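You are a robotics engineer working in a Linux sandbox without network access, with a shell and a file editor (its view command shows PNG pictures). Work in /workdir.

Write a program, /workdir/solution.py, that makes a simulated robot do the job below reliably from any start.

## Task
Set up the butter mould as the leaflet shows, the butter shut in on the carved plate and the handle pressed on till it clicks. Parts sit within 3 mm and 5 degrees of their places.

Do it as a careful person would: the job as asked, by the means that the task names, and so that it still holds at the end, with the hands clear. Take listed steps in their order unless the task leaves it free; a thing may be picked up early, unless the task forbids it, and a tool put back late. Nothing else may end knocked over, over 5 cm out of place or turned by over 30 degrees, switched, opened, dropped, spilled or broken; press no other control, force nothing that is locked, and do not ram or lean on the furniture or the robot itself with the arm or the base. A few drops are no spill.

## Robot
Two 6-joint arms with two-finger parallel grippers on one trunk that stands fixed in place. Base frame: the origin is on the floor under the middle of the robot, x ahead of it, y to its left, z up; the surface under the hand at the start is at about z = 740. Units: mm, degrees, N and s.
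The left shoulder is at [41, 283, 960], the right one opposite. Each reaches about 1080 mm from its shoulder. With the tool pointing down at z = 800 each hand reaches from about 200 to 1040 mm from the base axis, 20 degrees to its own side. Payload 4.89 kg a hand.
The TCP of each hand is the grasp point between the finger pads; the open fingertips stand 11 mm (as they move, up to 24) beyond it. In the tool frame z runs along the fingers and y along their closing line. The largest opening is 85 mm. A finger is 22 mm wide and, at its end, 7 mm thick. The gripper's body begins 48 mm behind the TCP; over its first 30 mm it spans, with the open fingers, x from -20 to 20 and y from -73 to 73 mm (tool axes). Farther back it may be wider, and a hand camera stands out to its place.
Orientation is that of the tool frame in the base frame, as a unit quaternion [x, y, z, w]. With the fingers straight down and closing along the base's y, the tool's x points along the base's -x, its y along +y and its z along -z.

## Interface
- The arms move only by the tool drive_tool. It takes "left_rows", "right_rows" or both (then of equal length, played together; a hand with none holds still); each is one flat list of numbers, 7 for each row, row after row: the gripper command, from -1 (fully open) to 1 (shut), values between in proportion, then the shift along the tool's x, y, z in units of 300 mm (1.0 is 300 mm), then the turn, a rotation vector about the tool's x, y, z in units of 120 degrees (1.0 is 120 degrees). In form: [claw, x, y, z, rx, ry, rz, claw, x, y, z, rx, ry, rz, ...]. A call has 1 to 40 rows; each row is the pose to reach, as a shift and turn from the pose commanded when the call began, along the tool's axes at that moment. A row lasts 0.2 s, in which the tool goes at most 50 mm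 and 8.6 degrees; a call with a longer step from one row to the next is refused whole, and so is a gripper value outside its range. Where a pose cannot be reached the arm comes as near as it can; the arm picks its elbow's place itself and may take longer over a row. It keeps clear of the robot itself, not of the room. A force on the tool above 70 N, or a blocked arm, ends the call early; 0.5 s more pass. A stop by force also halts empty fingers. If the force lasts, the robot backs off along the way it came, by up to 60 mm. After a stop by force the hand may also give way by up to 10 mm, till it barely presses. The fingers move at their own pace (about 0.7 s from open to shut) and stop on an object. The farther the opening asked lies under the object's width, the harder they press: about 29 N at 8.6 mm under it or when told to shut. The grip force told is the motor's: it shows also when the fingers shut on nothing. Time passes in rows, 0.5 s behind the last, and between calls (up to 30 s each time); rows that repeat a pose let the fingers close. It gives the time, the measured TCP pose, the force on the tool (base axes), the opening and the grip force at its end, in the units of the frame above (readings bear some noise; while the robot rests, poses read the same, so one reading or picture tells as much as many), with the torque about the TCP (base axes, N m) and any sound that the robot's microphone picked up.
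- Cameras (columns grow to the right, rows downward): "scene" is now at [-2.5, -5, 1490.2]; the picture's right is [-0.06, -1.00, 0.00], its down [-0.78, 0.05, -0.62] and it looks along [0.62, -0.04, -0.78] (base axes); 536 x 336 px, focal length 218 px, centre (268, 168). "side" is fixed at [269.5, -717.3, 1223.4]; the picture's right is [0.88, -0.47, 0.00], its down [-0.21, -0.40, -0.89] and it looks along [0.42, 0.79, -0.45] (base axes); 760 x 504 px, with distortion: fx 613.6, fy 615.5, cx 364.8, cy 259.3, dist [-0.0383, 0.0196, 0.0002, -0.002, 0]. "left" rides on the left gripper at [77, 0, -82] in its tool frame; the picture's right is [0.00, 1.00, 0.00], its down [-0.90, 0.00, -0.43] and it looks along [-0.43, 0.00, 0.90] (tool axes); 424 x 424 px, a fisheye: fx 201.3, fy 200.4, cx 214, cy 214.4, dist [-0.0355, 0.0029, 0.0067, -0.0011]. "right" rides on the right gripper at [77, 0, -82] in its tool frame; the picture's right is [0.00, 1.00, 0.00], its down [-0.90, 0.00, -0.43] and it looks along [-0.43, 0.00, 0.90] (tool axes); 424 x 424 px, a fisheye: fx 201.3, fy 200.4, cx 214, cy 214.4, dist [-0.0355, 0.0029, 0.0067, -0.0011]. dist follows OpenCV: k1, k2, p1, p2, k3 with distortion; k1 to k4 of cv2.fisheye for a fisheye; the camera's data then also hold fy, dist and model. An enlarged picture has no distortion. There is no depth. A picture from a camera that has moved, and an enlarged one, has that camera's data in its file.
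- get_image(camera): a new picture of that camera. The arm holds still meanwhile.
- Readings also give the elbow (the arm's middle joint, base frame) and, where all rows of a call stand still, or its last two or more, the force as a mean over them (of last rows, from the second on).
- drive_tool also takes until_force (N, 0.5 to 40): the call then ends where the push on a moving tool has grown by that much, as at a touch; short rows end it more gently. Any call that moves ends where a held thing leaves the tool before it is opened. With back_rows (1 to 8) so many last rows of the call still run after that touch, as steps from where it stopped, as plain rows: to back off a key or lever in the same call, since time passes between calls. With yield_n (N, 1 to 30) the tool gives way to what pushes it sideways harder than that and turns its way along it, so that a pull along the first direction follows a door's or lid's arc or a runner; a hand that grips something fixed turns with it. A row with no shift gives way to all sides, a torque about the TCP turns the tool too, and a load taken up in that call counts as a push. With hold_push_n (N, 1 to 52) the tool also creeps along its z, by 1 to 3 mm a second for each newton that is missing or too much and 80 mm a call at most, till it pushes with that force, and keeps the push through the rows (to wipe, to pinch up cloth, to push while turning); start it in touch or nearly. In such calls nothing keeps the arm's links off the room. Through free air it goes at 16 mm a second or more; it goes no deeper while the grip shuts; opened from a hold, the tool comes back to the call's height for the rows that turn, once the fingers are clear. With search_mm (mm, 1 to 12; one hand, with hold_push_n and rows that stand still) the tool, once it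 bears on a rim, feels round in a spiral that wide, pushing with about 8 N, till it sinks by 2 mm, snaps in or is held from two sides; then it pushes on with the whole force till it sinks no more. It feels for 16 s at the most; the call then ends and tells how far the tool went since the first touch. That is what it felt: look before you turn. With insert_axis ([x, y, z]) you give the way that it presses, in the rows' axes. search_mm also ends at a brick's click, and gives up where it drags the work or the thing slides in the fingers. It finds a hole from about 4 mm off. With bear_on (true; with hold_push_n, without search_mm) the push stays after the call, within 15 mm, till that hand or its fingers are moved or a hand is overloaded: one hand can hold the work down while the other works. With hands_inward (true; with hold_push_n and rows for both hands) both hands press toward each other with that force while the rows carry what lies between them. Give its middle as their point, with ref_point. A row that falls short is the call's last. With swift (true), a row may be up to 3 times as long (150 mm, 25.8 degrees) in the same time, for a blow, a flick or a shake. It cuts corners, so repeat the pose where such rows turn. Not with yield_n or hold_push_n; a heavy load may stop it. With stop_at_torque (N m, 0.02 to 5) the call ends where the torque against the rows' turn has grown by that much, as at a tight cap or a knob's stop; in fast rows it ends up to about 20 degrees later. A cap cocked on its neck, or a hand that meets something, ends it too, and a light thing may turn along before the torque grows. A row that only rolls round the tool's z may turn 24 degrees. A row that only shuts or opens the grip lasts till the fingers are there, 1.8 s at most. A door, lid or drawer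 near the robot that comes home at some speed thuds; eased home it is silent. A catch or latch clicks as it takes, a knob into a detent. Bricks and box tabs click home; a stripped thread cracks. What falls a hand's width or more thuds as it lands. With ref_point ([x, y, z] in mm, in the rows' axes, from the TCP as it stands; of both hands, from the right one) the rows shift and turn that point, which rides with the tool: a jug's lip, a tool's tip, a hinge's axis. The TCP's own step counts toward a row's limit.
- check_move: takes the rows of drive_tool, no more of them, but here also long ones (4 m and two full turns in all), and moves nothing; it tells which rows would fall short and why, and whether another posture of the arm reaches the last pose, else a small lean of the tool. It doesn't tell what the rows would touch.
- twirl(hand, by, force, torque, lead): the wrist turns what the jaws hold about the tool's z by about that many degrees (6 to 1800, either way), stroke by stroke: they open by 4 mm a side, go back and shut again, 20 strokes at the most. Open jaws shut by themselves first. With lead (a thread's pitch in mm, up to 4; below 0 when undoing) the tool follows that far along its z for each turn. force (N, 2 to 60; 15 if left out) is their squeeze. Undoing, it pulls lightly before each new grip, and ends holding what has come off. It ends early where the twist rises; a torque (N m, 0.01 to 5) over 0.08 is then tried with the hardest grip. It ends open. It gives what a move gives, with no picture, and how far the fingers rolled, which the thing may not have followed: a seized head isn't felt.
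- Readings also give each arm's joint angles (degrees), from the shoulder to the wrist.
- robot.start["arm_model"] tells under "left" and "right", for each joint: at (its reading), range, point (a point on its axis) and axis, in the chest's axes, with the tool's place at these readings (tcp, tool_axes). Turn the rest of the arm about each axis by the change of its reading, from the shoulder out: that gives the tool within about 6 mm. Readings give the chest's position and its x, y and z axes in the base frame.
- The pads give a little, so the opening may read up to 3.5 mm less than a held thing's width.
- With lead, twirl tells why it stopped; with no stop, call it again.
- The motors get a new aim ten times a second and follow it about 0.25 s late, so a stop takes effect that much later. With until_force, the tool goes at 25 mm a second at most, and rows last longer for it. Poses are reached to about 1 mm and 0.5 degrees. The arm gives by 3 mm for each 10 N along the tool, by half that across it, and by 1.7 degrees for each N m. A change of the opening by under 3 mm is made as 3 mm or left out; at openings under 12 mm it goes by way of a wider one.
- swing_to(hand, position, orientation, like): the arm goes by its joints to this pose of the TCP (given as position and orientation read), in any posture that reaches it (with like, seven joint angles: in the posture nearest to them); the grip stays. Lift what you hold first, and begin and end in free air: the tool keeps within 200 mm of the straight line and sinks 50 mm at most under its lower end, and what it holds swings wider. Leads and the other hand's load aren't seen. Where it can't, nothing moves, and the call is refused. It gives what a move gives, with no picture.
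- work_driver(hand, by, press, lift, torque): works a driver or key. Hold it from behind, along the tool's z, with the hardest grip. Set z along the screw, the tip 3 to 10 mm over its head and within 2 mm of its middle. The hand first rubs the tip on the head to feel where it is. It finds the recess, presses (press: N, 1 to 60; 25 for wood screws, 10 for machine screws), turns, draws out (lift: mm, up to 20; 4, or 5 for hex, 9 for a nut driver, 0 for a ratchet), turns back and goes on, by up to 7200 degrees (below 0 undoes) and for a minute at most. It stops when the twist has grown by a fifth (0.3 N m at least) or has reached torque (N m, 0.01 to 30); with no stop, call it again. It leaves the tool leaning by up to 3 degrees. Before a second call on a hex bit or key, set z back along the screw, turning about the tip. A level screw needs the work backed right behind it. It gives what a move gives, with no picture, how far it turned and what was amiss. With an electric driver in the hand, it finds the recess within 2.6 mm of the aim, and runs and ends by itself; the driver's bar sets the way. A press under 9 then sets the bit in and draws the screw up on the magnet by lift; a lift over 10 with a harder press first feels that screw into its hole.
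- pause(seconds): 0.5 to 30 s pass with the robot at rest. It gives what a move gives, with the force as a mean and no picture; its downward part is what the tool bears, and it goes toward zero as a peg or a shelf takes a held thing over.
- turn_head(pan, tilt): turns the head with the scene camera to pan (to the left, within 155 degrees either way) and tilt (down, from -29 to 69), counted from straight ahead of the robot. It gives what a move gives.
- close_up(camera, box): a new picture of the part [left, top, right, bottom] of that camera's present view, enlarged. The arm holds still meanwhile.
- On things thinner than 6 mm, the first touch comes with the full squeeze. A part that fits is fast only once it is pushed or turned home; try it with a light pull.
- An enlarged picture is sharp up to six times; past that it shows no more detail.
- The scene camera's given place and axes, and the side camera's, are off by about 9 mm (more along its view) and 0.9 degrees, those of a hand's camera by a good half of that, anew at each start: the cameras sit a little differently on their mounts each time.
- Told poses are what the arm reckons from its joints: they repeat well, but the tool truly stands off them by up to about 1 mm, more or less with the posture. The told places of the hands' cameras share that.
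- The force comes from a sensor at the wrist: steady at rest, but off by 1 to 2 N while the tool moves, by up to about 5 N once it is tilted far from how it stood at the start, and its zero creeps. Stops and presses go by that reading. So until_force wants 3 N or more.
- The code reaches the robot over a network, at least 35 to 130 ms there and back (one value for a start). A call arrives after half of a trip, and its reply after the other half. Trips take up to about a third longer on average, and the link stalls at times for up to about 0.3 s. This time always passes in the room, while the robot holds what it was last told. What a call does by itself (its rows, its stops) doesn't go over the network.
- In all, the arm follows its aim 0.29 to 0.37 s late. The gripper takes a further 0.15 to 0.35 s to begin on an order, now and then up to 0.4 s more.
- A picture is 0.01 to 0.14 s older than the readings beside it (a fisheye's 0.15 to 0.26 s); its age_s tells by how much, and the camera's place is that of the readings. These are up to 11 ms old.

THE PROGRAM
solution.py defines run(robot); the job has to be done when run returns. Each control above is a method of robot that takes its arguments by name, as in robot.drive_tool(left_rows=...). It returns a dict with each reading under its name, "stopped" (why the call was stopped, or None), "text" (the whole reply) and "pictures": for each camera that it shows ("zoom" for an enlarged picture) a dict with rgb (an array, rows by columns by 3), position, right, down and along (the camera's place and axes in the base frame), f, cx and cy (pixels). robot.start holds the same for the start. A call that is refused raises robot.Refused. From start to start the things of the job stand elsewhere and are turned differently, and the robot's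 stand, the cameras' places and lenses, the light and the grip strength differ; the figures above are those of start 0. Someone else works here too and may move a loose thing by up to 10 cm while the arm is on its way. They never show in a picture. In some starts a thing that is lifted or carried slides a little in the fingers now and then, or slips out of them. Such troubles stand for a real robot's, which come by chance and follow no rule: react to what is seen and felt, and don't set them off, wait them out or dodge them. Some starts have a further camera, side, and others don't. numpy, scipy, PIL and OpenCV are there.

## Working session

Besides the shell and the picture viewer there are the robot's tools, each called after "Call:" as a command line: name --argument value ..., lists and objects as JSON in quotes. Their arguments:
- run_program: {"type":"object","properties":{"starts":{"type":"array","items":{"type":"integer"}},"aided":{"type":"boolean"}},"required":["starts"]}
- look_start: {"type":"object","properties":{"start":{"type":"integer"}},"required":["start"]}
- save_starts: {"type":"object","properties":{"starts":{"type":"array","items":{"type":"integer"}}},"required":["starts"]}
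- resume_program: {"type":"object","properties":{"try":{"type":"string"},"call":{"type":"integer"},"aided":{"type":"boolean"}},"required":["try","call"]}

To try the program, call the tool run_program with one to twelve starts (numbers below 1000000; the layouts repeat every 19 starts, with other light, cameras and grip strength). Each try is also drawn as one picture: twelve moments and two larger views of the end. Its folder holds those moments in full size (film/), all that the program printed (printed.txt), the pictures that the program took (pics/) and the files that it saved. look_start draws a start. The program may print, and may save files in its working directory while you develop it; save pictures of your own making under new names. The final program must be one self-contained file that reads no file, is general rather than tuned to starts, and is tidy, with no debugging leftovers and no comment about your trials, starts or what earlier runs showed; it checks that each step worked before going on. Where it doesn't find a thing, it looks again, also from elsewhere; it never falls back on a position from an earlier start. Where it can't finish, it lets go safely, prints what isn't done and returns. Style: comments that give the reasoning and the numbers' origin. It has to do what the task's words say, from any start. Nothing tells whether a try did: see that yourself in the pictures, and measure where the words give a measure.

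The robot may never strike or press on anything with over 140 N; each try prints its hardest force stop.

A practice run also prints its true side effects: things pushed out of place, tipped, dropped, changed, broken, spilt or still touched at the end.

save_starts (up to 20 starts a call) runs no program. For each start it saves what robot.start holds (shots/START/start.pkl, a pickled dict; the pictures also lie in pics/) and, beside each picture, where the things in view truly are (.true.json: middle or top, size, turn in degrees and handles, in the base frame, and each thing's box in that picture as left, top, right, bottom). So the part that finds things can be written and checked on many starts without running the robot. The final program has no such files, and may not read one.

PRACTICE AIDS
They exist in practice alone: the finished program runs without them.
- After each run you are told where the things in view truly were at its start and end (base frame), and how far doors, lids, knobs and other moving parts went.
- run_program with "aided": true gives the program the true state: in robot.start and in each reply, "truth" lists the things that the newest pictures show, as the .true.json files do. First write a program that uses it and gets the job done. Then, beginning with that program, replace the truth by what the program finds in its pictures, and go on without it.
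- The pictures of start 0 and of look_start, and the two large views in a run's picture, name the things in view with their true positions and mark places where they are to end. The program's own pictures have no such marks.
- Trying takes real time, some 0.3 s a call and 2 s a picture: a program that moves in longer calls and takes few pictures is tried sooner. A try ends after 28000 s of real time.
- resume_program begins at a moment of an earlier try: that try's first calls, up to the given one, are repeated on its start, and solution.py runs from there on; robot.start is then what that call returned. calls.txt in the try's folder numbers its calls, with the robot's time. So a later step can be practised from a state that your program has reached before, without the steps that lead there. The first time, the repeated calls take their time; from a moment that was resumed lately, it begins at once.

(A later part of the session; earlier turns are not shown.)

```bash
cd /workdir && cat src/d_hand.py src/e_plan.py
```

```text
# ---------------------------------------------------------------- one hand

APPROACH = 50       # mm back along the fingers before and after a grip; the deepest grip is 22
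RELEASE = 14        # mm by which the fingers open to let go


class Trouble(Exception):
    """A step that did not work."""


class Arm:
    """The arm's kinematics, to tell beforehand whether a pose can be held with room to spare."""

    def __init__(self, start, name):
        model = start["arm_model"][name]
        chest = pose(start["chest position"], np.array(start["chest axes"]).T)
        used = np.linalg.norm(model["axis"], axis=1) > 0.5
        self.axes = unit(np.array(model["axis"])[used] @ chest[:3, :3].T)
        self.points = apply(chest, model["point"])[used]
        self.tool = chest @ pose(model["tcp"], Rotation.from_matrix(np.array(model["tool_axes"]).T).as_matrix())
        self.at, self.limits = np.array(model["at"])[used], np.array(model["range"])[used]
        self.known = {}

    def forward(self, angles):
        """The tool's pose, and each joint's point and axis."""
        T, points, axes = np.eye(4), [], []
        turns = Rotation.from_rotvec(self.axes * np.radians(angles - self.at)[:, None]).as_matrix()
        for point, axis, R in zip(self.points, self.axes, turns):
            points.append(apply(T, point))
            axes.append(T[:3, :3] @ axis)
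            T = T @ pose(point - R @ point, R)
        return T @ self.tool, np.array(points), np.array(axes)

    def outward(self, T):
        """The level direction from the shoulder to this pose."""
        return unit((T[:3, 3] - self.points[1]) * (1, 1, 0))

    def solve(self, goal):
        """Joint angles for the goal in the posture of the start, or None."""
        angles = self.at
        for target in line(self.tool, goal, 150, 30) + [goal] * 6:
            T, points, axes = self.forward(angles)
            error = np.r_[(target - T)[:3, 3] / 300, untwist(target @ inv(T))[3:]]
            J = np.c_[np.cross(axes, T[:3, 3] - points) / 300, axes].T
            angles = angles + np.degrees(np.linalg.solve(J.T @ J + 1e-3 * np.eye(6), J.T @ error))
        return angles if np.linalg.norm(error) < 0.005 else None

    def knuckles(self, goal):
        """Middles of the wrist's housings with the tool at the goal; None if that is out of easy reach."""
        key = tuple(np.round(np.r_[goal[:3, 3] / 6, goal[:3, 1] * 20, goal[:3, 2] * 20]))
            self.known[key], angles = None, self.solve(goal)
            # 12 degrees short of a straight elbow leave 6 mm of reach to spare.
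            if (angles is not None and 25 < angles[4] < 155
                    and (angles > self.limits[:, 0] + 12).all() and (angles < self.limits[:, 1] - 12).all()):
                T, points, axes = self.forward(angles)
                wrist = points[4] + axes[4] * ((points[5] - points[4]) @ axes[4])
                knuckles = np.array([0.25 * points[2] + 0.75 * points[3], points[3], points[4], wrist])
                # Nearer than this to the line of the shoulders, the robot stops short of its own body.
                if np.linalg.norm((knuckles - self.points[1])[:, [0, 2]], axis=1).min() > 230:
                    self.known[key] = knuckles


class Hand:
    """One arm with its gripper and camera."""

    def __init__(self, robot, name):
        self.robot, self.name = robot, name
        self.side = 1 if name == "left" else -1
        self.arm = Arm(robot.start, name)
        # The part in the fingers, its pose in the tool's frame, and its width between the pads.
        self.load, self.held, self.width = None, None, 0
        self.read(robot.start)
        self.aim, self.asked, self.at_rest = self.pose, 85, True
        self.lens = robot.start["pictures"][name]
        self.told_mount = inv(self.pose) @ pose(self.lens["position"], camera_axes(self.lens))
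        self.mount, self.white, self.slab = self.told_mount, None, None

    def read(self, reply):
        def get(key):
            return np.array(reply[f"{self.name}_{key}"], float)

        self.reply = reply
        self.pose = pose(get("position"), Rotation.from_quat(get("orientation")).as_matrix())
        self.gap, self.squeeze = float(get("finger_gap")), float(get("finger_force"))
        # After a stop, or short of a pose that is out of reach, the robot counts on from where it is.
        if reply.get("stopped") or "out of reach" in reply.get("text", ""):
            self.aim = self.pose
        if self.load:
            self.load.T = self.pose @ self.held
            if not self.holds():
                part, self.load = self.load, None
                raise Trouble(f"the {part.kind.name} slipped out of the fingers")

    def holds(self):
        """Whether the part is between the fingers; with pads that give, the gap reads up to 3.5 mm under its width."""
        return self.gap > self.width - 4.5 and self.squeeze > 0.7

    def rows(self, poses):
        """The rows for these poses; they count from the pose last commanded."""
        claw = np.clip(1 - 2 * self.asked / 85, -1, 1)
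        steps = [untwist(inv(self.aim) @ T) for T in poses]
        return [float(v) for x in steps for v in (claw, *x[:3] / 300, *np.degrees(x[3:]) / 120)]

    def drive(self, poses, **options):
        """Runs through the poses; tells whether something stopped the hand on the way."""
        self.at_rest = False
        while poses:
            poses = line(self.aim, poses[0]) + poses[1:]
            # A call takes 40 rows, and a rotation vector is only of use well under half a turn.
            count = next((i for i, T in enumerate(poses[:40]) if apart(self.aim, T)[1] > 150), 40)
            batch, poses = poses[:count], poses[count:]
            reply = self.robot.drive_tool(**{f"{self.name}_rows": self.rows(batch)}, **options)
            self.aim = batch[-1]
            self.read(reply)
            if reply["stopped"]:
                return True
        return False

    def can_follow(self, *goals):
        """Asks the robot, which also knows where its own body and its other arm are."""
        poses = [T for a, b in zip((self.aim, *goals), goals) for T in line(a, b, 300, 50)]
        return "fall short" not in self.robot.check_move(**{f"{self.name}_rows": self.rows(poses)})["text"]

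    def go(self, *goals, step=45.0, rest=True):
        """A move through free air; with rest, the arm stands still enough for a picture at its end."""
        for retries in range(3, -1, -1):
            # The repeat of each goal keeps the arm from cutting the corner.
            legs = [line(a, b, step) + [b] for a, b in zip((self.aim, *goals), goals)]
            if not self.drive([T for leg in legs for T in leg] + [goals[-1]] * (2 if rest else 0)):
                break
            # The robot also reports a loss when the thing only shifts in the fingers.
            if not retries or "left the tool" not in self.reply["stopped"]:
                raise Trouble(f"the {self.name} hand was stopped on its way")
            goals = goals[np.argmin([min(sum(apart(self.pose, T)) for T in leg) for leg in legs]):]
        distance, degrees = apart(self.pose, goals[-1])
        if distance > 12 or degrees > 5:
            self.aim = self.pose
            raise Trouble(f"the {self.name} hand could not get to its place")
        if rest:
            # The arm ignores up to 1 mm of its aim; more than that is an error left by a stop.
            self.aim = self.aim @ twist(untwist(inv(self.aim) @ self.pose) * (1 if distance > 1 else 0.5))
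            self.at_rest = True

    def feel(self, *goals, newtons, step=3.0):
        """Goes by the goals till it meets this force; tells whether it was stopped."""
        return self.drive([T for a, b in zip((self.aim, *goals), goals) for T in line(a, b, step, 1.5) + [b]],
                          until_force=newtons)

    def grip(self, gap):
        self.asked = gap
        # The first finger to touch may nudge the thing, which the robot takes for losing it.
        for _ in range(3):
            if not self.drive([self.aim]):
                break

    def grip_softly(self, span):
        """Butter pushes back with 1.4 N a mm and dents from 7 N on; 2.6 mm under its width hold it well.

        Met askew it is wider, by this span, and once it is felt the fingers close in small steps."""
        self.grip(span + 2)
        self.grip(span - 2.6)
        while self.squeeze < 2.5 and self.asked > self.width - 2.5:
            gap = max(self.width - 2.6, self.asked - (1.2 if self.squeeze > 0.5 else 3.1))
            # The fingers make no step of under 3 mm, so a small one goes by way of a wider opening.
            if self.asked - gap < 3:
                self.grip(self.asked + 3.1)
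            self.grip(gap)

    def let_go(self):
        self.load = None
        self.grip(min(85, self.gap + RELEASE))
        self.go(backed(self.aim, APPROACH), step=20, rest=False)

    def settle(self):
        """Lets the arm come to rest, as a picture is up to 0.26 s older than its readings."""
        if not self.at_rest:
            self.read(self.robot.pause(seconds=0.5))
            self.at_rest = True

    def view(self, points, mount=None):
        """An enlarged picture that takes in these points."""
        self.settle()
        mount = self.mount if mount is None else mount
        pixels = project(self.lens, self.pose @ mount, points)
        # Past 60 degrees off the axis an undistorted picture is stretched beyond use.
        size = np.array(self.lens["rgb"].shape[1::-1])
        low = np.clip(pixels.min(0), 0.1 * size, 0.8 * size)
        high = np.clip(pixels.max(0), low + 0.1 * size, 0.9 * size)
        picture = self.robot.close_up(camera=self.name, box=[int(v) for v in (*low, *high)])["pictures"]["zoom"]
        # The camera's axes are told ten times finer than the tool's.
        tool = pose(self.pose[:3, 3], camera_axes(picture) @ self.told_mount[:3, :3].T)
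        self.pose = tool
        return View(picture, tool @ mount, [(gripper(round(self.gap), False), tool)], self.white)


# ---------------------------------------------------------------- planning

LIFT = 30           # mm straight up after a grip, which clears the racks
HOVER = 22          # mm over the first possible touch, in case the part has slid down in the fingers
CLEARANCE = 1.5     # mm between the fingers and what is not to be gripped; the arm is true to about 1
SLACK = 6           # mm that a part may be let go higher than planned, if it sits deeper in the fingers


class Room:
    """The (shape, pose) things that a hand and its load have to keep clear of."""

    def __init__(self, things):
        self.things = things
        self.clouds = [apply(T, shape.points) for shape, T in things]
        self.bounds = [(cloud.min(0) - (6, 6, 200), cloud.max(0) + 6) for cloud in self.clouds]

    def touches(self, shape, T, margin):
        """Convex solids overlap only where an edge of one runs through the other."""
        cloud = apply(T, shape.points)
        low, high = cloud.min(0) - margin, cloud.max(0) + margin
        for thing, theirs, (a, b) in zip(self.things, self.clouds, self.bounds):
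            if (a < high).all() and (b > low).all():
                mine = cloud[((cloud > a - margin) & (cloud < b + margin)).all(1)]
                theirs = theirs[((theirs > low) & (theirs < high)).all(1)]
                if (depth_in([thing], mine) > -margin).any() or (depth_in([(shape, T)], theirs) > -margin).any():
                    return True
        return False

    def admits(self, hand, T):
        """Whether the arm reaches the pose with its wrist (62 mm about each housing) in free air."""
        knuckles = hand.arm.knuckles(T)
        return knuckles is not None and depth_in(self.things, knuckles).max() < -62 - 10

    def route(self, hand, goal):
        """Waypoints to the goal, as low as is safe, since what slips out should not fall far."""
        # The fingers open or close on the way, and grow longer as they close.
        fingers = {gripper(round(hand.gap)), gripper(round(hand.gap if hand.load else hand.asked))}

        def free(a, b, margin):
            poses = [T for T in line(a, b, 15, 6) if min(apart(T, end)[0] for end in (hand.aim, goal)) > 20]
            return not any(any(self.touches(shape, T, margin) for shape in fingers) or hand.load
                           and self.touches(hand.load.kind.shape, T @ hand.held, 1.4 * margin) for T in poses)

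        def aloft(T, z, inward):
            """Over T; nearer to the shoulder where the arm is too short for that."""
            tries = (moved(T, (z - T[2, 3]) * Z - d * hand.arm.outward(T)) for d in range(inward, 200, 10))
            return next((U for U in tries if hand.arm.knuckles(U) is not None), T)

        if not hand.load and free(hand.aim, goal, 10):
            return [goal]
        # Margins for the ways up, across and down. Close beside something the upright ones have to be narrow,
        # and where the hand is all but touching, straight up is still the best way out.
        margins = (10, 10, 10), (0.5, 10, 0.5), (-30, 10, 0.5)
        for margins, rise, inward in itertools.product(margins, range(0, 260, 20), (0, 60)):
            z = max(hand.aim[2, 3], goal[2, 3]) + rise
            way = [hand.aim, aloft(hand.aim, z, inward), aloft(goal, z, inward), goal]
            if all(map(free, way, way[1:], margins)):
                return way[1:]
        raise Trouble(f"the {hand.name} hand has no clear way")


@cache
def grasps(kind, grip):
    """The ways to hold a part by one pair of faces: tool poses in its frame, and a cost for a poor hold."""
    shape, (axis, width, middle) = kind.shape, grip
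    axis = turn(X, axis) @ Y
    plane, span = np.array([X, np.cross(X, axis)]), np.arange(-150, 151)
    faces = [depth_in([(shape, np.eye(4))], grid(span, span) @ plane + (middle + side * (width / 2 - 1.2)) * axis) > 0
             for side in (-1, 1)]
    faces = np.logical_and(*faces).reshape(len(span), -1)
    # Each point stands for 5.5 mm2. The last row stays free: in a deeper grip the palm hides a wall's far end.
    pad = grid(np.linspace(-9.6, 9.6, 8), [0], np.arange(-1, -24, -2.0))
    tools, costs = [], []
    for degrees in range(0, 360, 6):
        x = turn(axis, degrees) @ X
        R = np.c_[x, axis, np.cross(x, axis)]
        across, _, deep = np.abs(shape.points @ R).max(0)
        tips = grid(np.arange(-(across // 9), across // 9 + 1) * 9, [middle],
                    np.arange(-(deep // 2), deep // 2 + 1) * 2) @ R.T
        cells = np.round((tips[:, None] + pad @ R.T) @ plane.T).astype(int) - span[0]
        touch = faces[cells[..., 0], cells[..., 1]]
        good = (touch.sum(1) > 5) & ~touch[:, pad[:, 2] < -22].any(1)
        tips, touch = tips[good], touch[good]
        contact = touch @ pad / touch.sum(1)[:, None]
        # A hold far from the centre of mass lets the part turn between the pads.
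        lever = np.linalg.norm(np.cross(tips + contact @ R.T - shape.core.mean(0), axis), axis=1)
        cost = 2 * np.exp(-5.5 * touch.sum(1) / 200) + (lever / (15 if kind.soft else 50)) ** 2 + contact[:, 2] / 200
        for flip in (np.eye(3), turn(Z, 180)):
            tools += [pose(tip - tip_reach(width) * R[:, 2], R @ flip) for tip in tips]
            costs += list(cost)
    return np.array(tools), np.array(costs)


def steps_to_upright(kind, up):
    """How many times a part with this side up has to be set down before it stands as in the mould.

    The fingers can't span its length, so it is only ever turned about y or z, a quarter at a time."""
    if (abs(up[2]) if kind.soft else up[2]) > 0.75:
        return 0
    return 1 if (up[2] > -0.5 if kind.round else abs(up[0]) > 0.75) else 2


def resting_side(kind, up):
    """The side that comes up when a part held with this side up is let go on a flat top."""
    return max((rest @ R for rest in kind.rests for R in kind.likenesses), key=lambda side: side @ up)


@dataclass
class Transfer:
    """One pick and place: to the seat, or else to a free spot, to turn the part over or fetch it nearer."""
    hand: Hand
    to_seat: bool
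    pick: np.ndarray     # the tool's pose
    held: np.ndarray     # the part's pose in the tool's frame
    up: np.ndarray       # the side of the part that is to end up on top
    roll: float          # degrees by which the pads meet the part askew
    width: float         # of the part between the pads, once they lie flat on it
    span: float          # of the part along the closing line, as it lies
    opening: int


class Planner:
    """Finds the cheapest transfers that take a part at pose T to its seat, or a step toward that."""

    def __init__(self, kind, T, seat, room, spots, may_fetch=True):
        self.kind, self.T, self.seat, self.room, self.spots = kind, T, seat, room, spots
        self.may_fetch = may_fetch

    def leads_on(self, T, hands, may_fetch):
        """Whether there would be a transfer with the part at this other pose."""
        return any(Planner(self.kind, T, self.seat, self.room, self.spots, may_fetch).transfers(hands))

    def aims(self, up, by_edges, roll):
        """(to the seat or not, the side to end on top, the cost of the steps still to come)."""
        kind, steps = self.kind, steps_to_upright(self.kind, up)
        # With a finger under one edge it can only be set down on the other, and tips flat when let go.
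        fetch = [(False, up if by_edges else resting_side(kind, up), 3.5 + 2.5 * steps)] if self.may_fetch else []
        if by_edges:
            return fetch
        sides = [Z, resting_side(kind, X), resting_side(kind, -X)] + ([] if kind.round else [-Z])
        return ([(True, side, 0) for side in ([Z, -Z] if kind.soft else [Z]) if not roll]
                + [(False, side, 2.5 + 2.5 * steps_to_upright(kind, side))
                   for side in sides if steps_to_upright(kind, side) < steps] + fetch)

    def options(self):
        """(cost, the part's pose, the tool's in its frame, width, roll, aim), the cheapest first."""
        kind, found = self.kind, []
        variants = [(self.T @ pose(R=spin), 0, grip) for grip in kind.grips
                    for spin in (kind.likenesses if kind.round else [np.eye(3)])]
        if self.may_fetch and not kind.round:
            # The pads may have to meet a tilted part askew. That is too unsure a hold for the seat,
            # and by more than 16 degrees they would squeeze it out.
            variants += [(self.T, roll, grip) for grip in kind.grips for roll in (-16, -8, 8, 16)]
        for T, roll, grip in variants:
            tools, poor = grasps(kind, grip)
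            # Askew, one face lies lower, and its finger has to reach that much deeper.
            tools = tools @ pose((0, 0, grip[1] / 2 * np.sin(np.radians(abs(roll)))))
            tools[:, :3] = Rotation.from_rotvec(np.radians(roll) * tools[:, :3, 0]).as_matrix() @ tools[:, :3]

            def lean(up, spare):
                """The tool's lean with this side of the part up; endless where it reaches far under the part."""
                local = up @ tools[:, :3]
                lowest = local[:, 3] + (local[:, :3] @ gripper(grip[1]).hull.T).min(1)
                clear = (lowest > (kind.shape.points @ up).min() + spare) & (np.abs(local[:, 1]) < 0.6)
                return np.where(clear, np.degrees(np.arccos(np.clip(-local[:, 2], -1, 1))), np.inf)

            picking = lean(T[2, :3], -8)
            # With the camera toward the robot the wrist is in the middle of its range.
            base = poor + abs(roll) / 10 + 0.5 * (picking / 30) ** 2 + 0.15 * tools[:, :3, 0] @ T[0, :3]
            for to_seat, up, extra in self.aims(T[2, :3], grip[0] % 90, roll):
                placing = lean(up, CLEARANCE)
                cost = base + extra + (1.2 if to_seat else 0.2) * (placing / 30) * (placing / 30 + 0.4)
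                usable = (picking < 63) & (placing < (41 if to_seat else 63))
                found += [(cost[i], T, tools[i], grip[1], roll, to_seat, up) for i in np.flatnonzero(usable)]
        return sorted(found, key=lambda option: option[0])

    def can_release(self, tool, width):
        return not any(self.room.touches(gripper(round(width) + wider), backed(tool, d), CLEARANCE)
                       for wider, d in ((RELEASE, 0), (0, 0), (RELEASE, 25), (RELEASE, APPROACH)))

    def fall(self, place, width, most):
        """How far above its place the tool has to stop for the fingers to open freely; None if too far."""
        return next((rise for rise in range(most + 1) if self.can_release(moved(place, rise * Z), width)), None)

    def goals(self, hand, to_seat, up, held, width, start, slack=0):
        """Poses of the part in which the hand that holds it so can set it down; the handiest first."""
        kind, G = self.kind, inv(held)
        if to_seat:
            groups = [[T for T in (self.seat @ pose(R=R) for R in kind.likenesses) if T[2, :3] @ up > 0.9]]
        else:
            foot = (kind.shape.points @ up).min()
            groups = ([pose(spot - foot * Z, turn(Z, a) @ swing(up, Z)) for a in range(0, 360, 30)]
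                      for spot in self.spots)
        for group in groups:
            for T in sorted(group, key=lambda T: abs(yaw_of(T @ G)) + 0.6 * abs(yaw_of(T @ G) - yaw_of(start))):
                low, high = moved(T @ G, to_seat * kind.fall * Z), moved(T @ G, (to_seat * kind.entry + HOVER) * Z)
                # A plan keeps some reach to spare, since the part never sits in the fingers quite as planned.
                spare = 2 * (SLACK - slack) * hand.arm.outward(high)
                if (self.can_release(moved(low, slack * Z), width)
                        and self.room.admits(hand, low) and self.room.admits(hand, moved(high, spare))):
                    yield T

    def transfers(self, hands):
        shape = self.kind.shape
        itself, fits_in_hand = Room([(shape, np.eye(4))]), {}
        for _, T, G, width, roll, to_seat, up in self.options():
            pick, span = T @ G, round(np.ptp(shape.points @ G[:3, 1])) if roll else width
            if G.tobytes() not in fits_in_hand:
                fits_in_hand[G.tobytes()] = not itself.touches(gripper(span + 3), G, -0.5)
            if not fits_in_hand[G.tobytes()] or self.room.touches(gripper(span), pick, CLEARANCE):
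                continue
            able = [hand for hand in hands
                    if all(self.room.admits(hand, U) for U in (pick, backed(pick, APPROACH), moved(pick, LIFT * Z)))]
            openings = (opening for opening in (min(85, span + 24), span + 10) if span + 10 <= opening <= 85
                        and not any(self.room.touches(gripper(opening), backed(pick, d), 1.5) for d in (0, 25, 50)))
            opening = next(openings, None) if able else None
            for hand in able if opening else ():
                if next(self.goals(hand, to_seat, up, inv(G), width, pick), None) is not None:
                    yield Transfer(hand, to_seat, pick, inv(G), up, roll, width, span, opening)

    def pushes(self, hands):
        """(hand, the tool's pose behind the part, the part's shift) for all that shut fingers could do."""
        shape, T, fingers = self.kind.shape, self.T, gripper(0)
        centre, itself = apply(T, shape.core.mean(0)), Room([(shape, T)])
        heading = np.degrees(np.arctan2(*T[1::-1, np.argmin(np.abs(T[2, :2]))]))
        heights = (apply(T, shape.hull)[:, 2].min() + 5, centre[2] - 2)
        for lean, way, yaw, z in itertools.product((0, 35), range(0, 360, 45), (0, 90), heights):
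            way, yaw = turn(Z, heading + way) @ X, (heading + way + yaw + 90) % 180 - 90
            R = turn(Y, -lean) @ tool_down(yaw)
            behind = (pose((*centre[:2], z) - back * way - tip_reach(0) * R[:, 2], R) for back in range(10, 120, 2))
            start = next((U for U in behind if not itself.touches(fingers, U, 5)), None)
            if start is None or any(self.room.touches(fingers, backed(start, d), CLEARANCE) for d in (0, 25, APPROACH)):
                continue
            able = [hand for hand in hands if all(self.room.admits(hand, backed(start, d)) for d in (0, APPROACH))]
            for distance in range(10, 90, 10):
                end = moved(start, (distance + 6) * way)
                able = [hand for hand in able if self.room.admits(hand, end)]
                if not able or self.room.touches(fingers, end, CLEARANCE):
                    break
                if distance in (20, 40, 80):
                    yield able[0], start, distance * way

    def shoves(self, hands):
        """First the shortest pushes along a free way that lead to a transfer. Then any toward a free spot
        that meet no more than a rack or the board, since a part that leans on these rides up on them."""
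        def free(shift, things):
            return (np.linalg.norm((self.T[:3, 3] + shift - self.seat[:3, 3])[:2]) < 300 and not any(
                sticks_in(self.kind.shape, moved(self.T, share * shift), things) for share in np.linspace(0, 1, 9)))

        @cache
        def helps(*shift):
            return free(np.array(shift), self.room.things) and self.leads_on(moved(self.T, shift), hands, True)

        pushes = sorted(self.pushes(hands), key=lambda push: np.linalg.norm(push[2]).round())
        yield from (push for push in pushes if helps(*push[2]))
        loose = [thing for thing in self.room.things if thing[0] not in (BOARD, *RACKS)]
        target = (*self.spots, self.seat[:3, 3])[0]
        pushes.sort(key=lambda push: np.linalg.norm(self.T[:3, 3] + push[2] - target))
        yield from (push for push in pushes if free(push[2], loose))
```

```bash
cd /workdir && cat src/f_job.py
```

```text
# ---------------------------------------------------------------- knowing where things are

BEARINGS = (-35, 35)        # degrees; two views this far apart fix a part's height and tilt
ALL_ROUND = (-75, 0, 75)    # for a part that may lie any way up, and half hidden
LEVELS = 9                  # from the table up to the top of the presser


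@dataclass(eq=False)
class Part:
    kind: Kind
    seat: np.ndarray             # in the slab's frame
    T: np.ndarray = None         # where it was last seen
    home: np.ndarray = None      # where it was last taken from
    missed: tuple = ()           # the tool's poses at the picks and pushes since it was last held
    done: bool = False

    def untried(self, tool):
        return all(sum(apart(tool, T)) > 15 for T in self.missed)


def ring(centre, radius):
    return centre + radius * np.array([turn(Z, degrees) @ X for degrees in range(0, 360, 30)])


class Workplace:
    """The two hands and what is known of the things on the table."""

    def __init__(self, robot):
        self.robot = robot
        self.hands = [Hand(robot, "left"), Hand(robot, "right")]
        self.parts = [Part(kind, seat) for kind, seat in STEPS]
        self.slab, self.slab_seen, self.fixed, self.busy = None, True, {}, None

    def things(self, without=None):
        parts = [(part.kind.shape, part.T) for part in self.parts if part.T is not None and part is not without]
        return list(self.fixed.items()) + parts

    def call_out(self, hand):
        """Only one hand is over the table at a time."""
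        if self.busy not in (None, hand):
            self.park(self.busy)
        self.busy = hand

    def travel(self, hand, goal):
        self.call_out(hand)
        way = Room(self.things(hand.load)).route(hand, goal)
        hand.go(*way, step=25 if hand.load and hand.load.kind.soft else 45)

    def park(self, hand):
        """High up before its own shoulder, a hand is clear of the table and of the other arm's work."""
        self.busy = None
        self.travel(hand, pose((450, hand.side * 400, 1100), DOWN))
        self.busy = None

    def hands_for(self, point):
        """Both hands, the one on that side first; in the middle the one that is already out."""
        return sorted(self.hands, key=lambda hand: -hand.side * point[1] - 150 * (hand is self.busy))

    def look(self, centre, radius, bearings, hands=None):
        """Pictures of the ring about the centre, from above and from each of these bearings."""
        room, views = Room(self.things()), []
        screens = [thing for thing in room.things if thing[0] is COUNTER]
        for bearing in bearings:
            # 15 degrees of pitch swing the fingers out of the picture; more of it lengthens the reach.
            for rise, yaw, pitch, hand in itertools.product((0, 50, 110), (bearing, bearing / 3), (15, 30),
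                                                            hands or self.hands_for(centre)):
                R = tool_down(yaw, pitch)
                eye = centre + (140 + radius + rise) * (turn(Z, yaw) @ (-np.tan(np.radians(pitch + 13)), 0, 1))
                T = pose(eye - R @ hand.mount[:3, 3], R)
                if (room.admits(hand, T) and not room.touches(gripper(85), T, 25)
                        and not hidden(screens, centre[None], eye, 10)[0]):
                    hand.asked = 85
                    self.travel(hand, T)
                    views.append(hand.view(ring(centre, radius + 25)))
                    break
        return views

    # ---- the slab and the cameras

    def slab_guesses(self):
        """Where the slab may be by the head camera; if it isn't there, the head looks about."""
        for head in (None, (0, 55), (30, 50), (-30, 50)):
            if head:
                self.robot.turn_head(pan=head[0], tilt=head[1])
            picture = self.robot.get_image(camera="scene")["pictures"]["scene"]
            view = View(picture, pose(picture["position"], camera_axes(picture)))
            # The table is at about 740, and the slab lies on a board of 12 mm.
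            yield next(candidates([view], MARBLE_SLAB, (), np.array([650, 0, 752]), 450, tilt=0))

    def find_slab(self):
        """Finds the slab, and by it how each hand's camera sits on its mount and what it takes for white."""
        for guess in self.slab_guesses():
            slab = self.spot_slab(guess)
            if slab is not None:
                self.furnish(slab)
                if all(self.calibrate(hand) for hand in sorted(self.hands, key=lambda h: h is not self.busy)):
                    return
        raise Trouble("the slab was not found")

    def spot_slab(self, guess):
        """The slab's rough pose by its white, if it is within 110 mm of the guess."""
        views = [view.only(WHITE) for view in self.look(guess[:3, 3], 160, (0,))]
        if not views:
            return None
        rough = next(candidates(views, MARBLE_SLAB, (), apply(guess, (0, 0, BOARD_Z)), 110, tilt=0))
        slab = fit(views, SLAB, rough, freedom=(10, 10, 10, 0.5, 0.5, 5), reach=25)
        if support(views, SLAB, slab, within=3) < 0.5:
            return None
        yaw = np.degrees(np.arctan(slab[1, 0] / slab[0, 0]))
        return pose((*slab[:2, 3], guess[2, 3]), turn(Z, yaw))

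    def calibrate(self, hand):
        """Three yaws part the camera's shift from its tilt. Over the slab, its flanks can't mislead the fit."""
        views = []
        for yaw, pitch, height in ((75 * hand.side, -25, 190), (0, 12, 160), (-75 * hand.side, 12, 180)):
            R = tool_down(yaw, pitch)
            eye = self.slab[:3, 3] + (-30, -40 * np.sin(np.radians(yaw)), height)
            self.travel(hand, pose(eye - R @ hand.told_mount[:3, 3], R))
            views.append(hand.view(SLAB.around(self.slab, 20), hand.told_mount))
        error, slab = fit_mount(views, self.slab)
        if support(views, SLAB, slab) < 0.8:
            return False
        marble = apply(slab, grid((-50, 50), np.arange(-80, 81, 4), (0,)))
        hand.white = np.median(np.vstack([sample(view.rgb, view.pixels(marble)[None])[0] for view in views]), 0)
        hand.mount, hand.slab = hand.told_mount @ error, slab
        self.furnish(slab)
        return True

    def furnish(self, slab):
        """The slab and the room that is to be kept free about it, till board and leaflet have been seen."""
        self.slab = slab
        self.fixed = {shape: slab @ pose(place) for shape, place in (
            (SLAB, (0, 0, 0)), (TABLE, (0, 0, TABLE_Z)), (BOARD, (50, 0, TABLE_Z)),
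            (LEAFLET, (270, 0, TABLE_Z)), (COUNTER, (370, -628, TABLE_Z)))}

    def sight_slab(self, hand, views, others):
        """Each posture has its own error of about 1 mm, so a part is set against the slab in the same pictures."""
        others = [thing for thing in others if thing[0] is not SLAB]
        slab = fit(views, SLAB, hand.slab, others, freedom=(3, 3, 0.5, 0.05, 0.05, 1), reach=4)
        self.slab_seen = support(views, SLAB, slab, others) > 0.4
        if not self.slab_seen:
            raise Trouble("the slab is not where it was")
        self.shift_slab(slab)

    def shift_slab(self, slab):
        for part in self.parts:
            if part.done:
                part.T = slab @ inv(self.slab) @ part.T
        self.slab = self.fixed[SLAB] = slab

    def follow_slab(self):
        """Finds the slab again after it has been moved. Walls on it may hide much of its white."""
        views = self.look(self.slab[:3, 3], 190, ALL_ROUND)
        others = [thing for thing in self.things() if thing[0] in (TABLE, BOARD)]
        rough = next(candidates(views, MARBLE_SLAB, (), apply(self.slab, (0, 0, BOARD_Z)), 130, tilt=0))
        rough = rough if rough[:3, 0] @ self.slab[:3, 0] > 0 else rough @ pose(R=turn(Z, 180))
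        slab = fit(views, SLAB, rough, others, freedom=(9, 9, 0.5, 0.05, 0.05, 5), reach=6)
        if support(views, SLAB, slab, others) > 0.4:
            shift = slab @ inv(self.busy.slab)
            for hand in self.hands:
                hand.slab = shift @ hand.slab
            self.shift_slab(slab)

    # ---- the parts

    def survey(self, bearings):
        """Pictures of the table's four quarters, each by the hand on its side."""
        views = []
        for hand in sorted(self.hands, key=lambda hand: hand is not self.busy):
            for x, order in ((-150, 1), (100, -1)):
                views += self.look(apply(self.slab, (x, hand.side * 150, BOARD_Z)), 165, bearings[::order], [hand])
        return views

    def place_board(self, views):
        """Finds the board within 60 mm of where it is expected."""
        _, T = max((slide(views, BOARD, self.fixed[BOARD] @ pose(R=turn(Z, yaw)), (), (X, Y), 60, 5)
                    for yaw in (-3, 0, 3)), key=lambda pair: pair[0])
        T = fit(views, BOARD, T, freedom=(9, 9, 0.1, 0.02, 0.02, 3), reach=6)
        if support(views, BOARD, T, within=2.5) > 0.35:
            self.fixed[BOARD] = T

    def place_leaflet(self, views):
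        """Its foot is where the paper's white begins. Its edges alone could be the board's, or printed lines."""
        along = np.arange(-208, 209, 4)
        paper, table = grid((3, 9, 15), along) @ ((0.7, 0, 1), Y), grid((-3, -9, -15), along) @ (X, Y)

        def white(points, chance):
            return sum((sample(view.tint(WHITE), view.pixels(points)[None])[0] - chance)
                       @ view.inside(view.pixels(points)) for view in views)

        # First its distance and turn, then its place along the foot, then the first two more finely.
        for moves in (grid(range(-60, 61, 6), [0], range(-15, 16, 3)), grid([0], range(-120, 121, 3), [0]),
                      grid(range(-6, 7, 2), [0], range(-3, 4))):
            self.fixed[LEAFLET] = max((self.fixed[LEAFLET] @ pose((x, y, 0), turn(Z, yaw)) for x, y, yaw in moves),
                                      key=lambda T: white(apply(T, paper), 0.2) - white(apply(T, table), 0))

    def take_stock(self):
        """Where everything is, roughly; the parts are looked at closely when their turn comes."""
        views = self.survey(BEARINGS)
        self.place_board(views)
        self.place_leaflet(views)
        self.fixed.update({rack: self.fixed[BOARD] @ T for rack, T in RACKS.items()})
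        walls = [part for part in self.parts if part.kind in (LONG_SIDE, SHORT_END)]
        for part, slot in zip(walls, SLOTS):
            part.T = self.fixed[BOARD] @ slot
        for part in self.parts:
            if part not in walls:
                # Astride the board's edge a part tilts by up to 30 degrees. Any other way up is left to find().
                others, foot = self.things(part), apply(self.slab, (0, 0, TABLE_Z))
                guesses = candidates(views, part.kind, others, foot, 330, levels=2, tilt=35)
                part.T = next(iter(locate(views, part.kind, guesses, others)), None)

    def refresh(self, part, views):
        """Follows a part that has been shifted by a few mm, if the pictures happen to show it."""
        kind, others, near = part.kind, self.things(part), best_views(views, part.T[:3, 3])
        T = fit(near, kind.shape, home_in(near, kind.shape, part.T, others), others, reach=3)
        if certainty(near, kind, T, others) > max(0.95, certainty(near, kind, part.T, others) + 0.1):
            part.T = T

    def search(self, part, views, centre, radius, known):
        """The poses in which the part may be within the radius, the likeliest first. The known ones are tried too."""
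        if not views:
            return []
        # What falls may push its neighbours aside, and would then seem to lie inside of them.
        for other in self.parts:
            if other is not part and other.T is not None and not other.done:
                self.refresh(other, views)
        others, foot = self.things(part), np.r_[centre[:2], self.slab[2, 3] + TABLE_Z]
        guesses = itertools.chain(known, candidates(views, part.kind, others, foot, radius, LEVELS))
        return locate(views, part.kind, guesses, others)

    def inspect(self, part, rough, bearings):
        """Looks closely at where the part should be; tells whether it is there."""
        kind, others = part.kind, self.things(part)
        part.T = rough
        views = self.look(rough[:3, 3], np.linalg.norm(kind.shape.points, axis=1).max(), bearings)
        part.T = None
        T = fit(views, kind.shape, slide(views, kind.shape, rough, others, (X, Y), 6)[1], others, reach=3)
        if certainty(views, kind, T, others) < 1.1 or sticks_in(kind.shape, T, others):
            T = next(iter(self.search(part, views, rough[:3, 3], 25, [rough, T])), None)
        if T is None or certainty(views, kind, T, others) < 0.85:
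            return False
        if kind.round:
            # Its spin can't be seen; the grips count on a level y axis.
            y = unit(np.cross(Z + 1e-3 * X, T[:3, 2]))
            T = pose(T[:3, 3], np.c_[np.cross(y, T[:3, 2]), y, T[:3, 2]])
        part.T = T
        if np.linalg.norm((T - self.slab)[:2, 3]) < 70:
            self.sight_slab(self.busy, views, self.things())
        return True

    def find(self, part):
        """Looks at the part closely. If it is not where it was: around there, then over the whole table."""
        last, shape = part.T, part.kind.shape
        # Down between the walls the butter shows only its far edges.
        bearings = ALL_ROUND if part.kind.soft else BEARINGS
        if last is not None and would_rest(shape, last, self.things(part)) and self.inspect(part, last, bearings):
            return True
        part.T = None
        known = [T for T in (last, part.home, self.slab @ part.seat) if T is not None]
        for near in (True, False)[last is None:]:
            centre = np.r_[(last if near else self.slab)[:2, 3], self.slab[2, 3] + BOARD_Z]
            views = self.look(centre, 150, ALL_ROUND) if near else self.survey(ALL_ROUND)
            for rough in self.search(part, views, centre, 150 if near else 330, known)[:2]:
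                if self.inspect(part, rough, ALL_ROUND):
                    return True
        print(f"The {part.kind.name} was not found.")
        return False

    def free_spots(self, part):
        """Level places with room for the hand about them, the roomiest and nearest first."""
        spots = apply(self.slab, grid(np.arange(-260, 150, 30), np.arange(-230, 231, 30), (BOARD_Z - 1,)))
        outside = (np.abs(apply(inv(self.fixed[BOARD]), spots)[:, :2]) - (150, 300)).max(1)
        spots[:, 2] += np.where(outside < 0, 1, 1 + TABLE_Z - BOARD_Z)
        others = [apply(T, shape.points) for shape, T in self.things(part) if shape not in (TABLE, BOARD)]
        room = cKDTree(np.vstack(others)[:, :2]).query(spots[:, :2])[0]
        room = np.minimum(room, np.abs(outside) + 30)
        # At 600 mm from the robot the hand can lean every way.
        cost = (np.maximum(130 - room, 0) * 4 + np.abs(np.linalg.norm(spots[:, :2], axis=1) - 600)
                + 0.3 * np.linalg.norm(spots - part.T[:3, 3], axis=1))
        return [spots[i] for i in np.argsort(cost) if room[i] > 80][:8]
```

```bash
cd /workdir && cat src/g_work.py
```

```text
# ---------------------------------------------------------------- the job

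# A long side has half a mm of play lengthwise. If one corner catches the groove's end, it turns in the fingers
# and jams. So it dips the other corner in first, slides that to its end of the groove, and only then comes level.
CORNER = pose((-75, 0, -34))
DIP = [CORNER @ pose((along, 0, up), turn(Y, -tilt)) @ inv(CORNER)
       for along, up, tilt in ((4, 15, 4), (4, 5, 4), (-2, 5, 4), (-2, 5, 0), (0, 4, 0))]


class Job(Workplace):
    """Puts the parts in their seats, in the leaflet's order."""

    clicked = False

    def seat_of(self, part):
        """In the base frame. The presser has 1 mm of play, and the handle has to follow it."""
        if part.kind is PRESSER_HANDLE:
            presser = self.parts[self.parts.index(part) - 1]
            return moved(self.slab @ part.seat, (presser.T - self.slab @ presser.seat)[:3, 3] * (1, 1, 0))
        return self.slab @ part.seat

    def in_seat(self, part, higher=0.0):
        """Within the task's 3 mm and 5 degrees; the pictures tell this to about 0.5 mm.

        Between the walls the butter's rounded edges show poorly, but that far down it can only lie on the plate."""
        seat, (mm, degrees) = self.slab @ part.seat, (7, 12) if part.kind.soft else (3, 5)
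        x, y, z = (part.T - seat)[:3, 3]
        return np.hypot(x, y) < mm and -mm < z < mm + higher and part.kind.degrees(part.T, seat) < degrees

    def planner(self, part):
        return Planner(part.kind, part.T, self.seat_of(part), Room(self.things(part)), self.free_spots(part))

    def plan(self, part):
        transfers = self.planner(part).transfers(self.hands_for(part.T[:3, 3]))
        for transfer in itertools.islice((transfer for transfer in transfers if part.untried(transfer.pick)), 40):
            self.call_out(transfer.hand)
            if transfer.hand.can_follow(backed(transfer.pick, APPROACH), transfer.pick):
                return transfer
        return None

    def shove(self, part):
        """Pushes a part that is hemmed in, or out of reach, with shut fingers to where it can be taken."""
        for hand, start, shift in self.planner(part).shoves(self.hands_for(part.T[:3, 3])):
            if part.untried(start):
                hand.asked = 0
                part.missed += (start,)
                self.travel(hand, backed(start, APPROACH))
                # No part takes more than 2 N to slide.
                if not hand.feel(start, moved(start, shift + 12 * unit(shift)), newtons=5):
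                    part.T = moved(part.T, shift)
                return hand.go(backed(moved(hand.aim, -3 * unit(shift)), APPROACH))
        raise Trouble(f"there is no way to take the {part.kind.name}")

    # ---- taking

    def pick_up(self, part, transfer):
        hand, kind, others = transfer.hand, part.kind, self.things(part)
        hand.asked, part.T = transfer.opening, transfer.pick @ transfer.held
        part.missed += (transfer.pick,)
        self.travel(hand, backed(transfer.pick, APPROACH))
        # The last look is by the hand that grips, and shows whether the part has been moved meanwhile.
        views = [hand.view(kind.shape.around(part.T, 10))]
        T = fit(views, kind.shape, part.T, others, (2, 2, 1, 1, 1, 0.01 if kind.round else 1.5), 4, np.eye(3))
        if certainty(views, kind, T, others) < 0.85:
            raise Trouble(f"the {kind.name} is no longer where it was")
        part.T, part.home, pick = T, T, T @ inv(transfer.held)
        if hand.feel(backed(pick, APPROACH - 8), pick, newtons=8, step=5):
            if apart(hand.pose, pick)[0] > 3:
                raise Trouble(f"the fingers met something on their way to the {kind.name}")
            hand.go(backed(hand.aim, 3), rest=False)
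        hand.width = transfer.width
        if kind.soft:
            hand.grip_softly(transfer.span)
        else:
            hand.grip(max(0, transfer.width - 10))       # the squeeze is at its full from 8.6 mm under the width
        if not hand.holds() or hand.gap > transfer.span + 3:
            raise Trouble(f"the fingers did not close on the {kind.name} as they should")
        hand.load, hand.held, part.missed = part, transfer.held, ()
        hand.go(moved(hand.aim, LIFT * Z), step=12)
        self.sight_load(hand, transfer.roll)

    def sight_load(self, hand, roll=0):
        """Finds how the part sits in the fingers. Between the pads it can only slide and turn in their plane,
        unless they met it askew by this roll, which their squeeze may have undone."""
        part, kind = hand.load, hand.load.kind
        shape, others = kind.shape, self.things(part)
        if kind.soft and abs(hand.gap - 45) < 4:
            shape = butter(hand.gap)         # it is as narrow as the fingers squeeze it
        views = [hand.view(shape.around(hand.pose @ hand.held, 15))]
        tool, (place, R) = hand.pose, (hand.held[:3, 3], hand.held[:3, :3])
        starts = (tool @ pose(R=turn(Y, pitch)) @ pose(place, turn(X, share * roll) @ R)
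                  for pitch in (0, -4, 4, -8, 8, -13, 13, -19, 19) for share in ((0, 0.5, 1) if roll else (0,)))
        slid = sorted((slide(views, shape, T, others, tool[:3, [0, 2]].T, 14) for T in starts), key=lambda s: -s[0])
        freedom = (5, 0.7, 5, 1, 6, 1) if abs(R[1]).max() > 0.997 and not roll else (5, 3, 5, 8, 6, 3)
        fits = [fit(views, shape, T, others, freedom, 3, tool[:3, :3])
                for T in (tool @ hand.held, *(T for _, T in slid[:5]))]
        # A slide is the exception, a turn all the more, so they have to show in edges and colour.
        T = max(fits, key=lambda T: evidence(views, shape, T, others)[1] + 60 * colour_match(views, kind, T, others)
                - np.dot((0.3, 1), apart(T, tool @ hand.held)))
        if support(views, shape, T, others) < 0.45:
            raise Trouble(f"the {kind.name} is not in the fingers as it was")
        part.T, hand.held = T, inv(tool) @ T

    # ---- setting down

    def carry(self, hand, to_seat, up):
        """Takes the load to over its seat or a free spot, and gives the pose that it is to have there."""
        part, kind, planner = hand.load, hand.load.kind, self.planner(hand.load)
        goals = planner.goals(hand, to_seat, up, hand.held, hand.gap, hand.aim, SLACK)
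        if not to_seat:
            # Best is a pose from which the next step can be taken, and no use the one that it came from.
            goals = [T for T in itertools.islice(goals, 24) if not kind.alike(T, part.home, 30, 20)]
            goals = itertools.chain((T for T in goals if planner.leads_on(T, self.hands, False)), goals)
        for goal in goals:
            above = moved(goal @ inv(hand.held), (to_seat * kind.entry + HOVER) * Z)
            if to_seat or hand.can_follow(above):
                self.travel(hand, above)
                return goal
        raise Trouble(f"the {kind.name} can't be set down as it is held")

    def set_down(self, hand, up):
        """Sets the load on a free spot, with this side up."""
        part, goal = hand.load, self.carry(hand, False, up)
        with suppress(Trouble):
            self.sight_load(hand)
        place = goal @ inv(hand.held)
        fall = self.planner(part).fall(place, hand.gap, 3 * SLACK) or 0
        # Butter would be dented by a push that the wrist can feel, so it goes by sight alone.
        hand.feel(moved(place, (fall + (0.5 if part.kind.soft else -3)) * Z), newtons=4)
        part.T = goal
        hand.let_go()

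    def insert(self, hand, up):
        """Lowers the load into its seat by sight, and tries again from just above if it stops short."""
        part, kind = hand.load, hand.load.kind
        way_round = inv(self.seat_of(part)) @ self.carry(hand, True, up)

        def sight():
            """The tool's pose with the part in its seat."""
            self.sight_load(hand)
            self.sight_slab(hand, [hand.view(SLAB.around(self.slab, 6))], self.things())
            return self.seat_of(part) @ way_round @ inv(hand.held)

        place = sight()
        # Slots and chamfers catch a part from 2 mm off, so these nudges cover errors of twice that.
        for nudge in ((0, 0, 0), (0, 0, 0), (1.5, 1.5, 0), (-1.5, -1.5, 0), (1.5, -1.5, 0), (-1.5, 1.5, 0)):
            above = moved(place, (kind.entry + 6) * Z)
            hand.go(moved(hand.aim, max(0, above[2, 3] - hand.aim[2, 3]) * Z), above, step=15)
            place = moved(sight(), nudge)
            fall = self.planner(part).fall(place, hand.gap, kind.fall + SLACK)
            if fall is None:
                break
            way = ([place @ hand.held @ T @ inv(hand.held) for T in DIP] if kind is LONG_SIDE
                   else [moved(place, (kind.entry + 3) * Z)])
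            # The butter and what goes on top of it are only laid down; the rest is pushed home.
            hand.feel(*way, moved(place, (fall if kind.fall else -2.5) * Z),
                      newtons=4 if kind.fall or kind.round else 10)
            place = sight()
            if self.in_seat(part, higher=fall + 1.5 * kind.round):
                part.T = self.seat_of(part) @ way_round
                return hand.let_go()
        raise Trouble(f"the {kind.name} did not go into its seat")

    def recover(self):
        """After a trouble: sets down what is still held, and takes the hand back into free air."""
        hand = self.busy
        if hand is None:
            return
        with suppress(Trouble):
            if hand.load:
                hand.go(moved(hand.aim, HOVER * Z), step=15)
                self.set_down(hand, resting_side(hand.load.kind, hand.load.T[2, :3]))
                return
        with suppress(Trouble):
            if hand.load:
                hand.feel(moved(hand.aim, ((self.slab - hand.aim)[2, 3] + TABLE_Z) * Z), newtons=4)
        with suppress(Trouble):
            hand.let_go()

    # ---- the whole

    def put_in(self, part):
        """Looks, takes and sets down, till the part is seen in its seat. An overturned wall needs four rounds."""
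        part.done = False
        for _ in range(16):
            try:
                if not self.slab_seen:
                    self.follow_slab()
                if not self.find(part):
                    break
                # Before it clicks, the handle stands 1.5 mm higher on its peg.
                if self.in_seat(part, higher=1.5 * part.kind.round):
                    part.T, part.done = self.seat_of(part) if part.kind.soft else part.T, True
                    return
                if transfer := self.plan(part):
                    self.pick_up(part, transfer)
                    (self.insert if transfer.to_seat else self.set_down)(transfer.hand, transfer.up)
                else:
                    self.shove(part)
            except Trouble as trouble:
                print(f"Looking again, as {trouble}.")
                self.recover()
        raise Trouble(f"the {part.kind.name} could not be put in its seat")

    def press(self, handle):
        """The click takes 17 N. Butter gives way to that slowly, so the press is a short one with shut fingers.

        The arm gives 3 mm for each 10 N and lags its aim, hence the depth that is asked."""
        above = pose(handle.T[:3, 3] + (21 + tip_reach(0) + 12) * Z, DOWN)
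        hand = self.hands_for(above[:3, 3])[0]
        hand.asked = 0
        self.travel(hand, above)
        for depth in (18, 21, 24):
            if not hand.feel(moved(above, -18 * Z), newtons=3, step=2):
                break
            hand.settle()
            touch = moved(above, (hand.pose - above)[2, 3] * Z)
            hand.drive([moved(touch, -depth * Z)] * 2 + [moved(touch, Z)] * 3)
            self.clicked = "snap" in hand.reply["text"]
            hand.go(above, step=15)
            if self.clicked:
                return
        raise Trouble("the handle did not click")

    def square_up(self):
        """The butter lands with a bounce, and may then keep the walls leaning by 2 degrees. Closing the fingers on
        the long sides, to 1 mm under the 68 that these span, stands them upright and centres what is between them."""
        hand = self.hands_for(self.slab[:3, 3])[0]
        self.call_out(hand)
        # The fingertips reach 7 mm down the walls, which leaves the palm 6 mm above the handle.
        place = pose((0, 0, 56 - 7 + tip_reach(67)), tool_down(np.copysign(90, yaw_of(hand.aim))))
        hand.asked = 67 + RELEASE
        self.travel(hand, backed(self.slab @ place, APPROACH))
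        self.sight_slab(hand, [hand.view(SLAB.around(self.slab, 6))], self.things())
        if not hand.feel(self.slab @ place, newtons=4):
            hand.grip(67)
        hand.let_go()

    def astray(self):
        """The parts that are put in and in sight, but no longer in their seats."""
        views = self.look(apply(self.slab, (0, 0, 45)), 80, BEARINGS)
        with suppress(Trouble):
            self.sight_slab(self.busy, views, self.things())
        astray = []
        for part in self.parts:
            if part.done and part.kind not in (CARVED_PLATE, BUTTER_PAT):
                shape, others = part.kind.shape, self.things(part)
                part.T = fit(views, shape, part.T, others, (2, 2, 2, 2, 2, 2), 3)
                if support(views, shape, part.T, others) < 0.4 or not self.in_seat(part):
                    astray.append(part)
        return astray

    def work(self):
        for hand in self.hands:
            self.park(hand)
        self.find_slab()
        self.take_stock()
        for part in self.parts:
            if part.kind is BUTTER_PAT:
                # This is the last moment at which a wall can still be put right.
                for wall in self.astray():
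                    self.put_in(wall)
            if part.kind is MOULD_PRESSER:
                self.square_up()
            self.put_in(part)
        self.press(self.parts[-1])
        self.square_up()
        for part in self.astray():
            part.done = False

    def finish(self):
        """Leaves the hands empty and clear, and tells what is not done."""
        if self.busy:
            if self.busy.load:
                self.recover()
            with suppress(Trouble):
                self.park(self.busy)
        undone = [f"the {part.kind.name} is not in its seat" for part in self.parts if not part.done]
        undone += [] if self.clicked else ["the handle is not pressed on"]
        print(f"Not done: {'; '.join(undone)}." if undone else "The mould is set up and the handle has clicked.")


def run(robot):
    job = Job(robot)
    try:
        job.work()
    except (Trouble, robot.Refused) as trouble:
        print(f"Stopping, as {trouble}.")
    job.finish()
```

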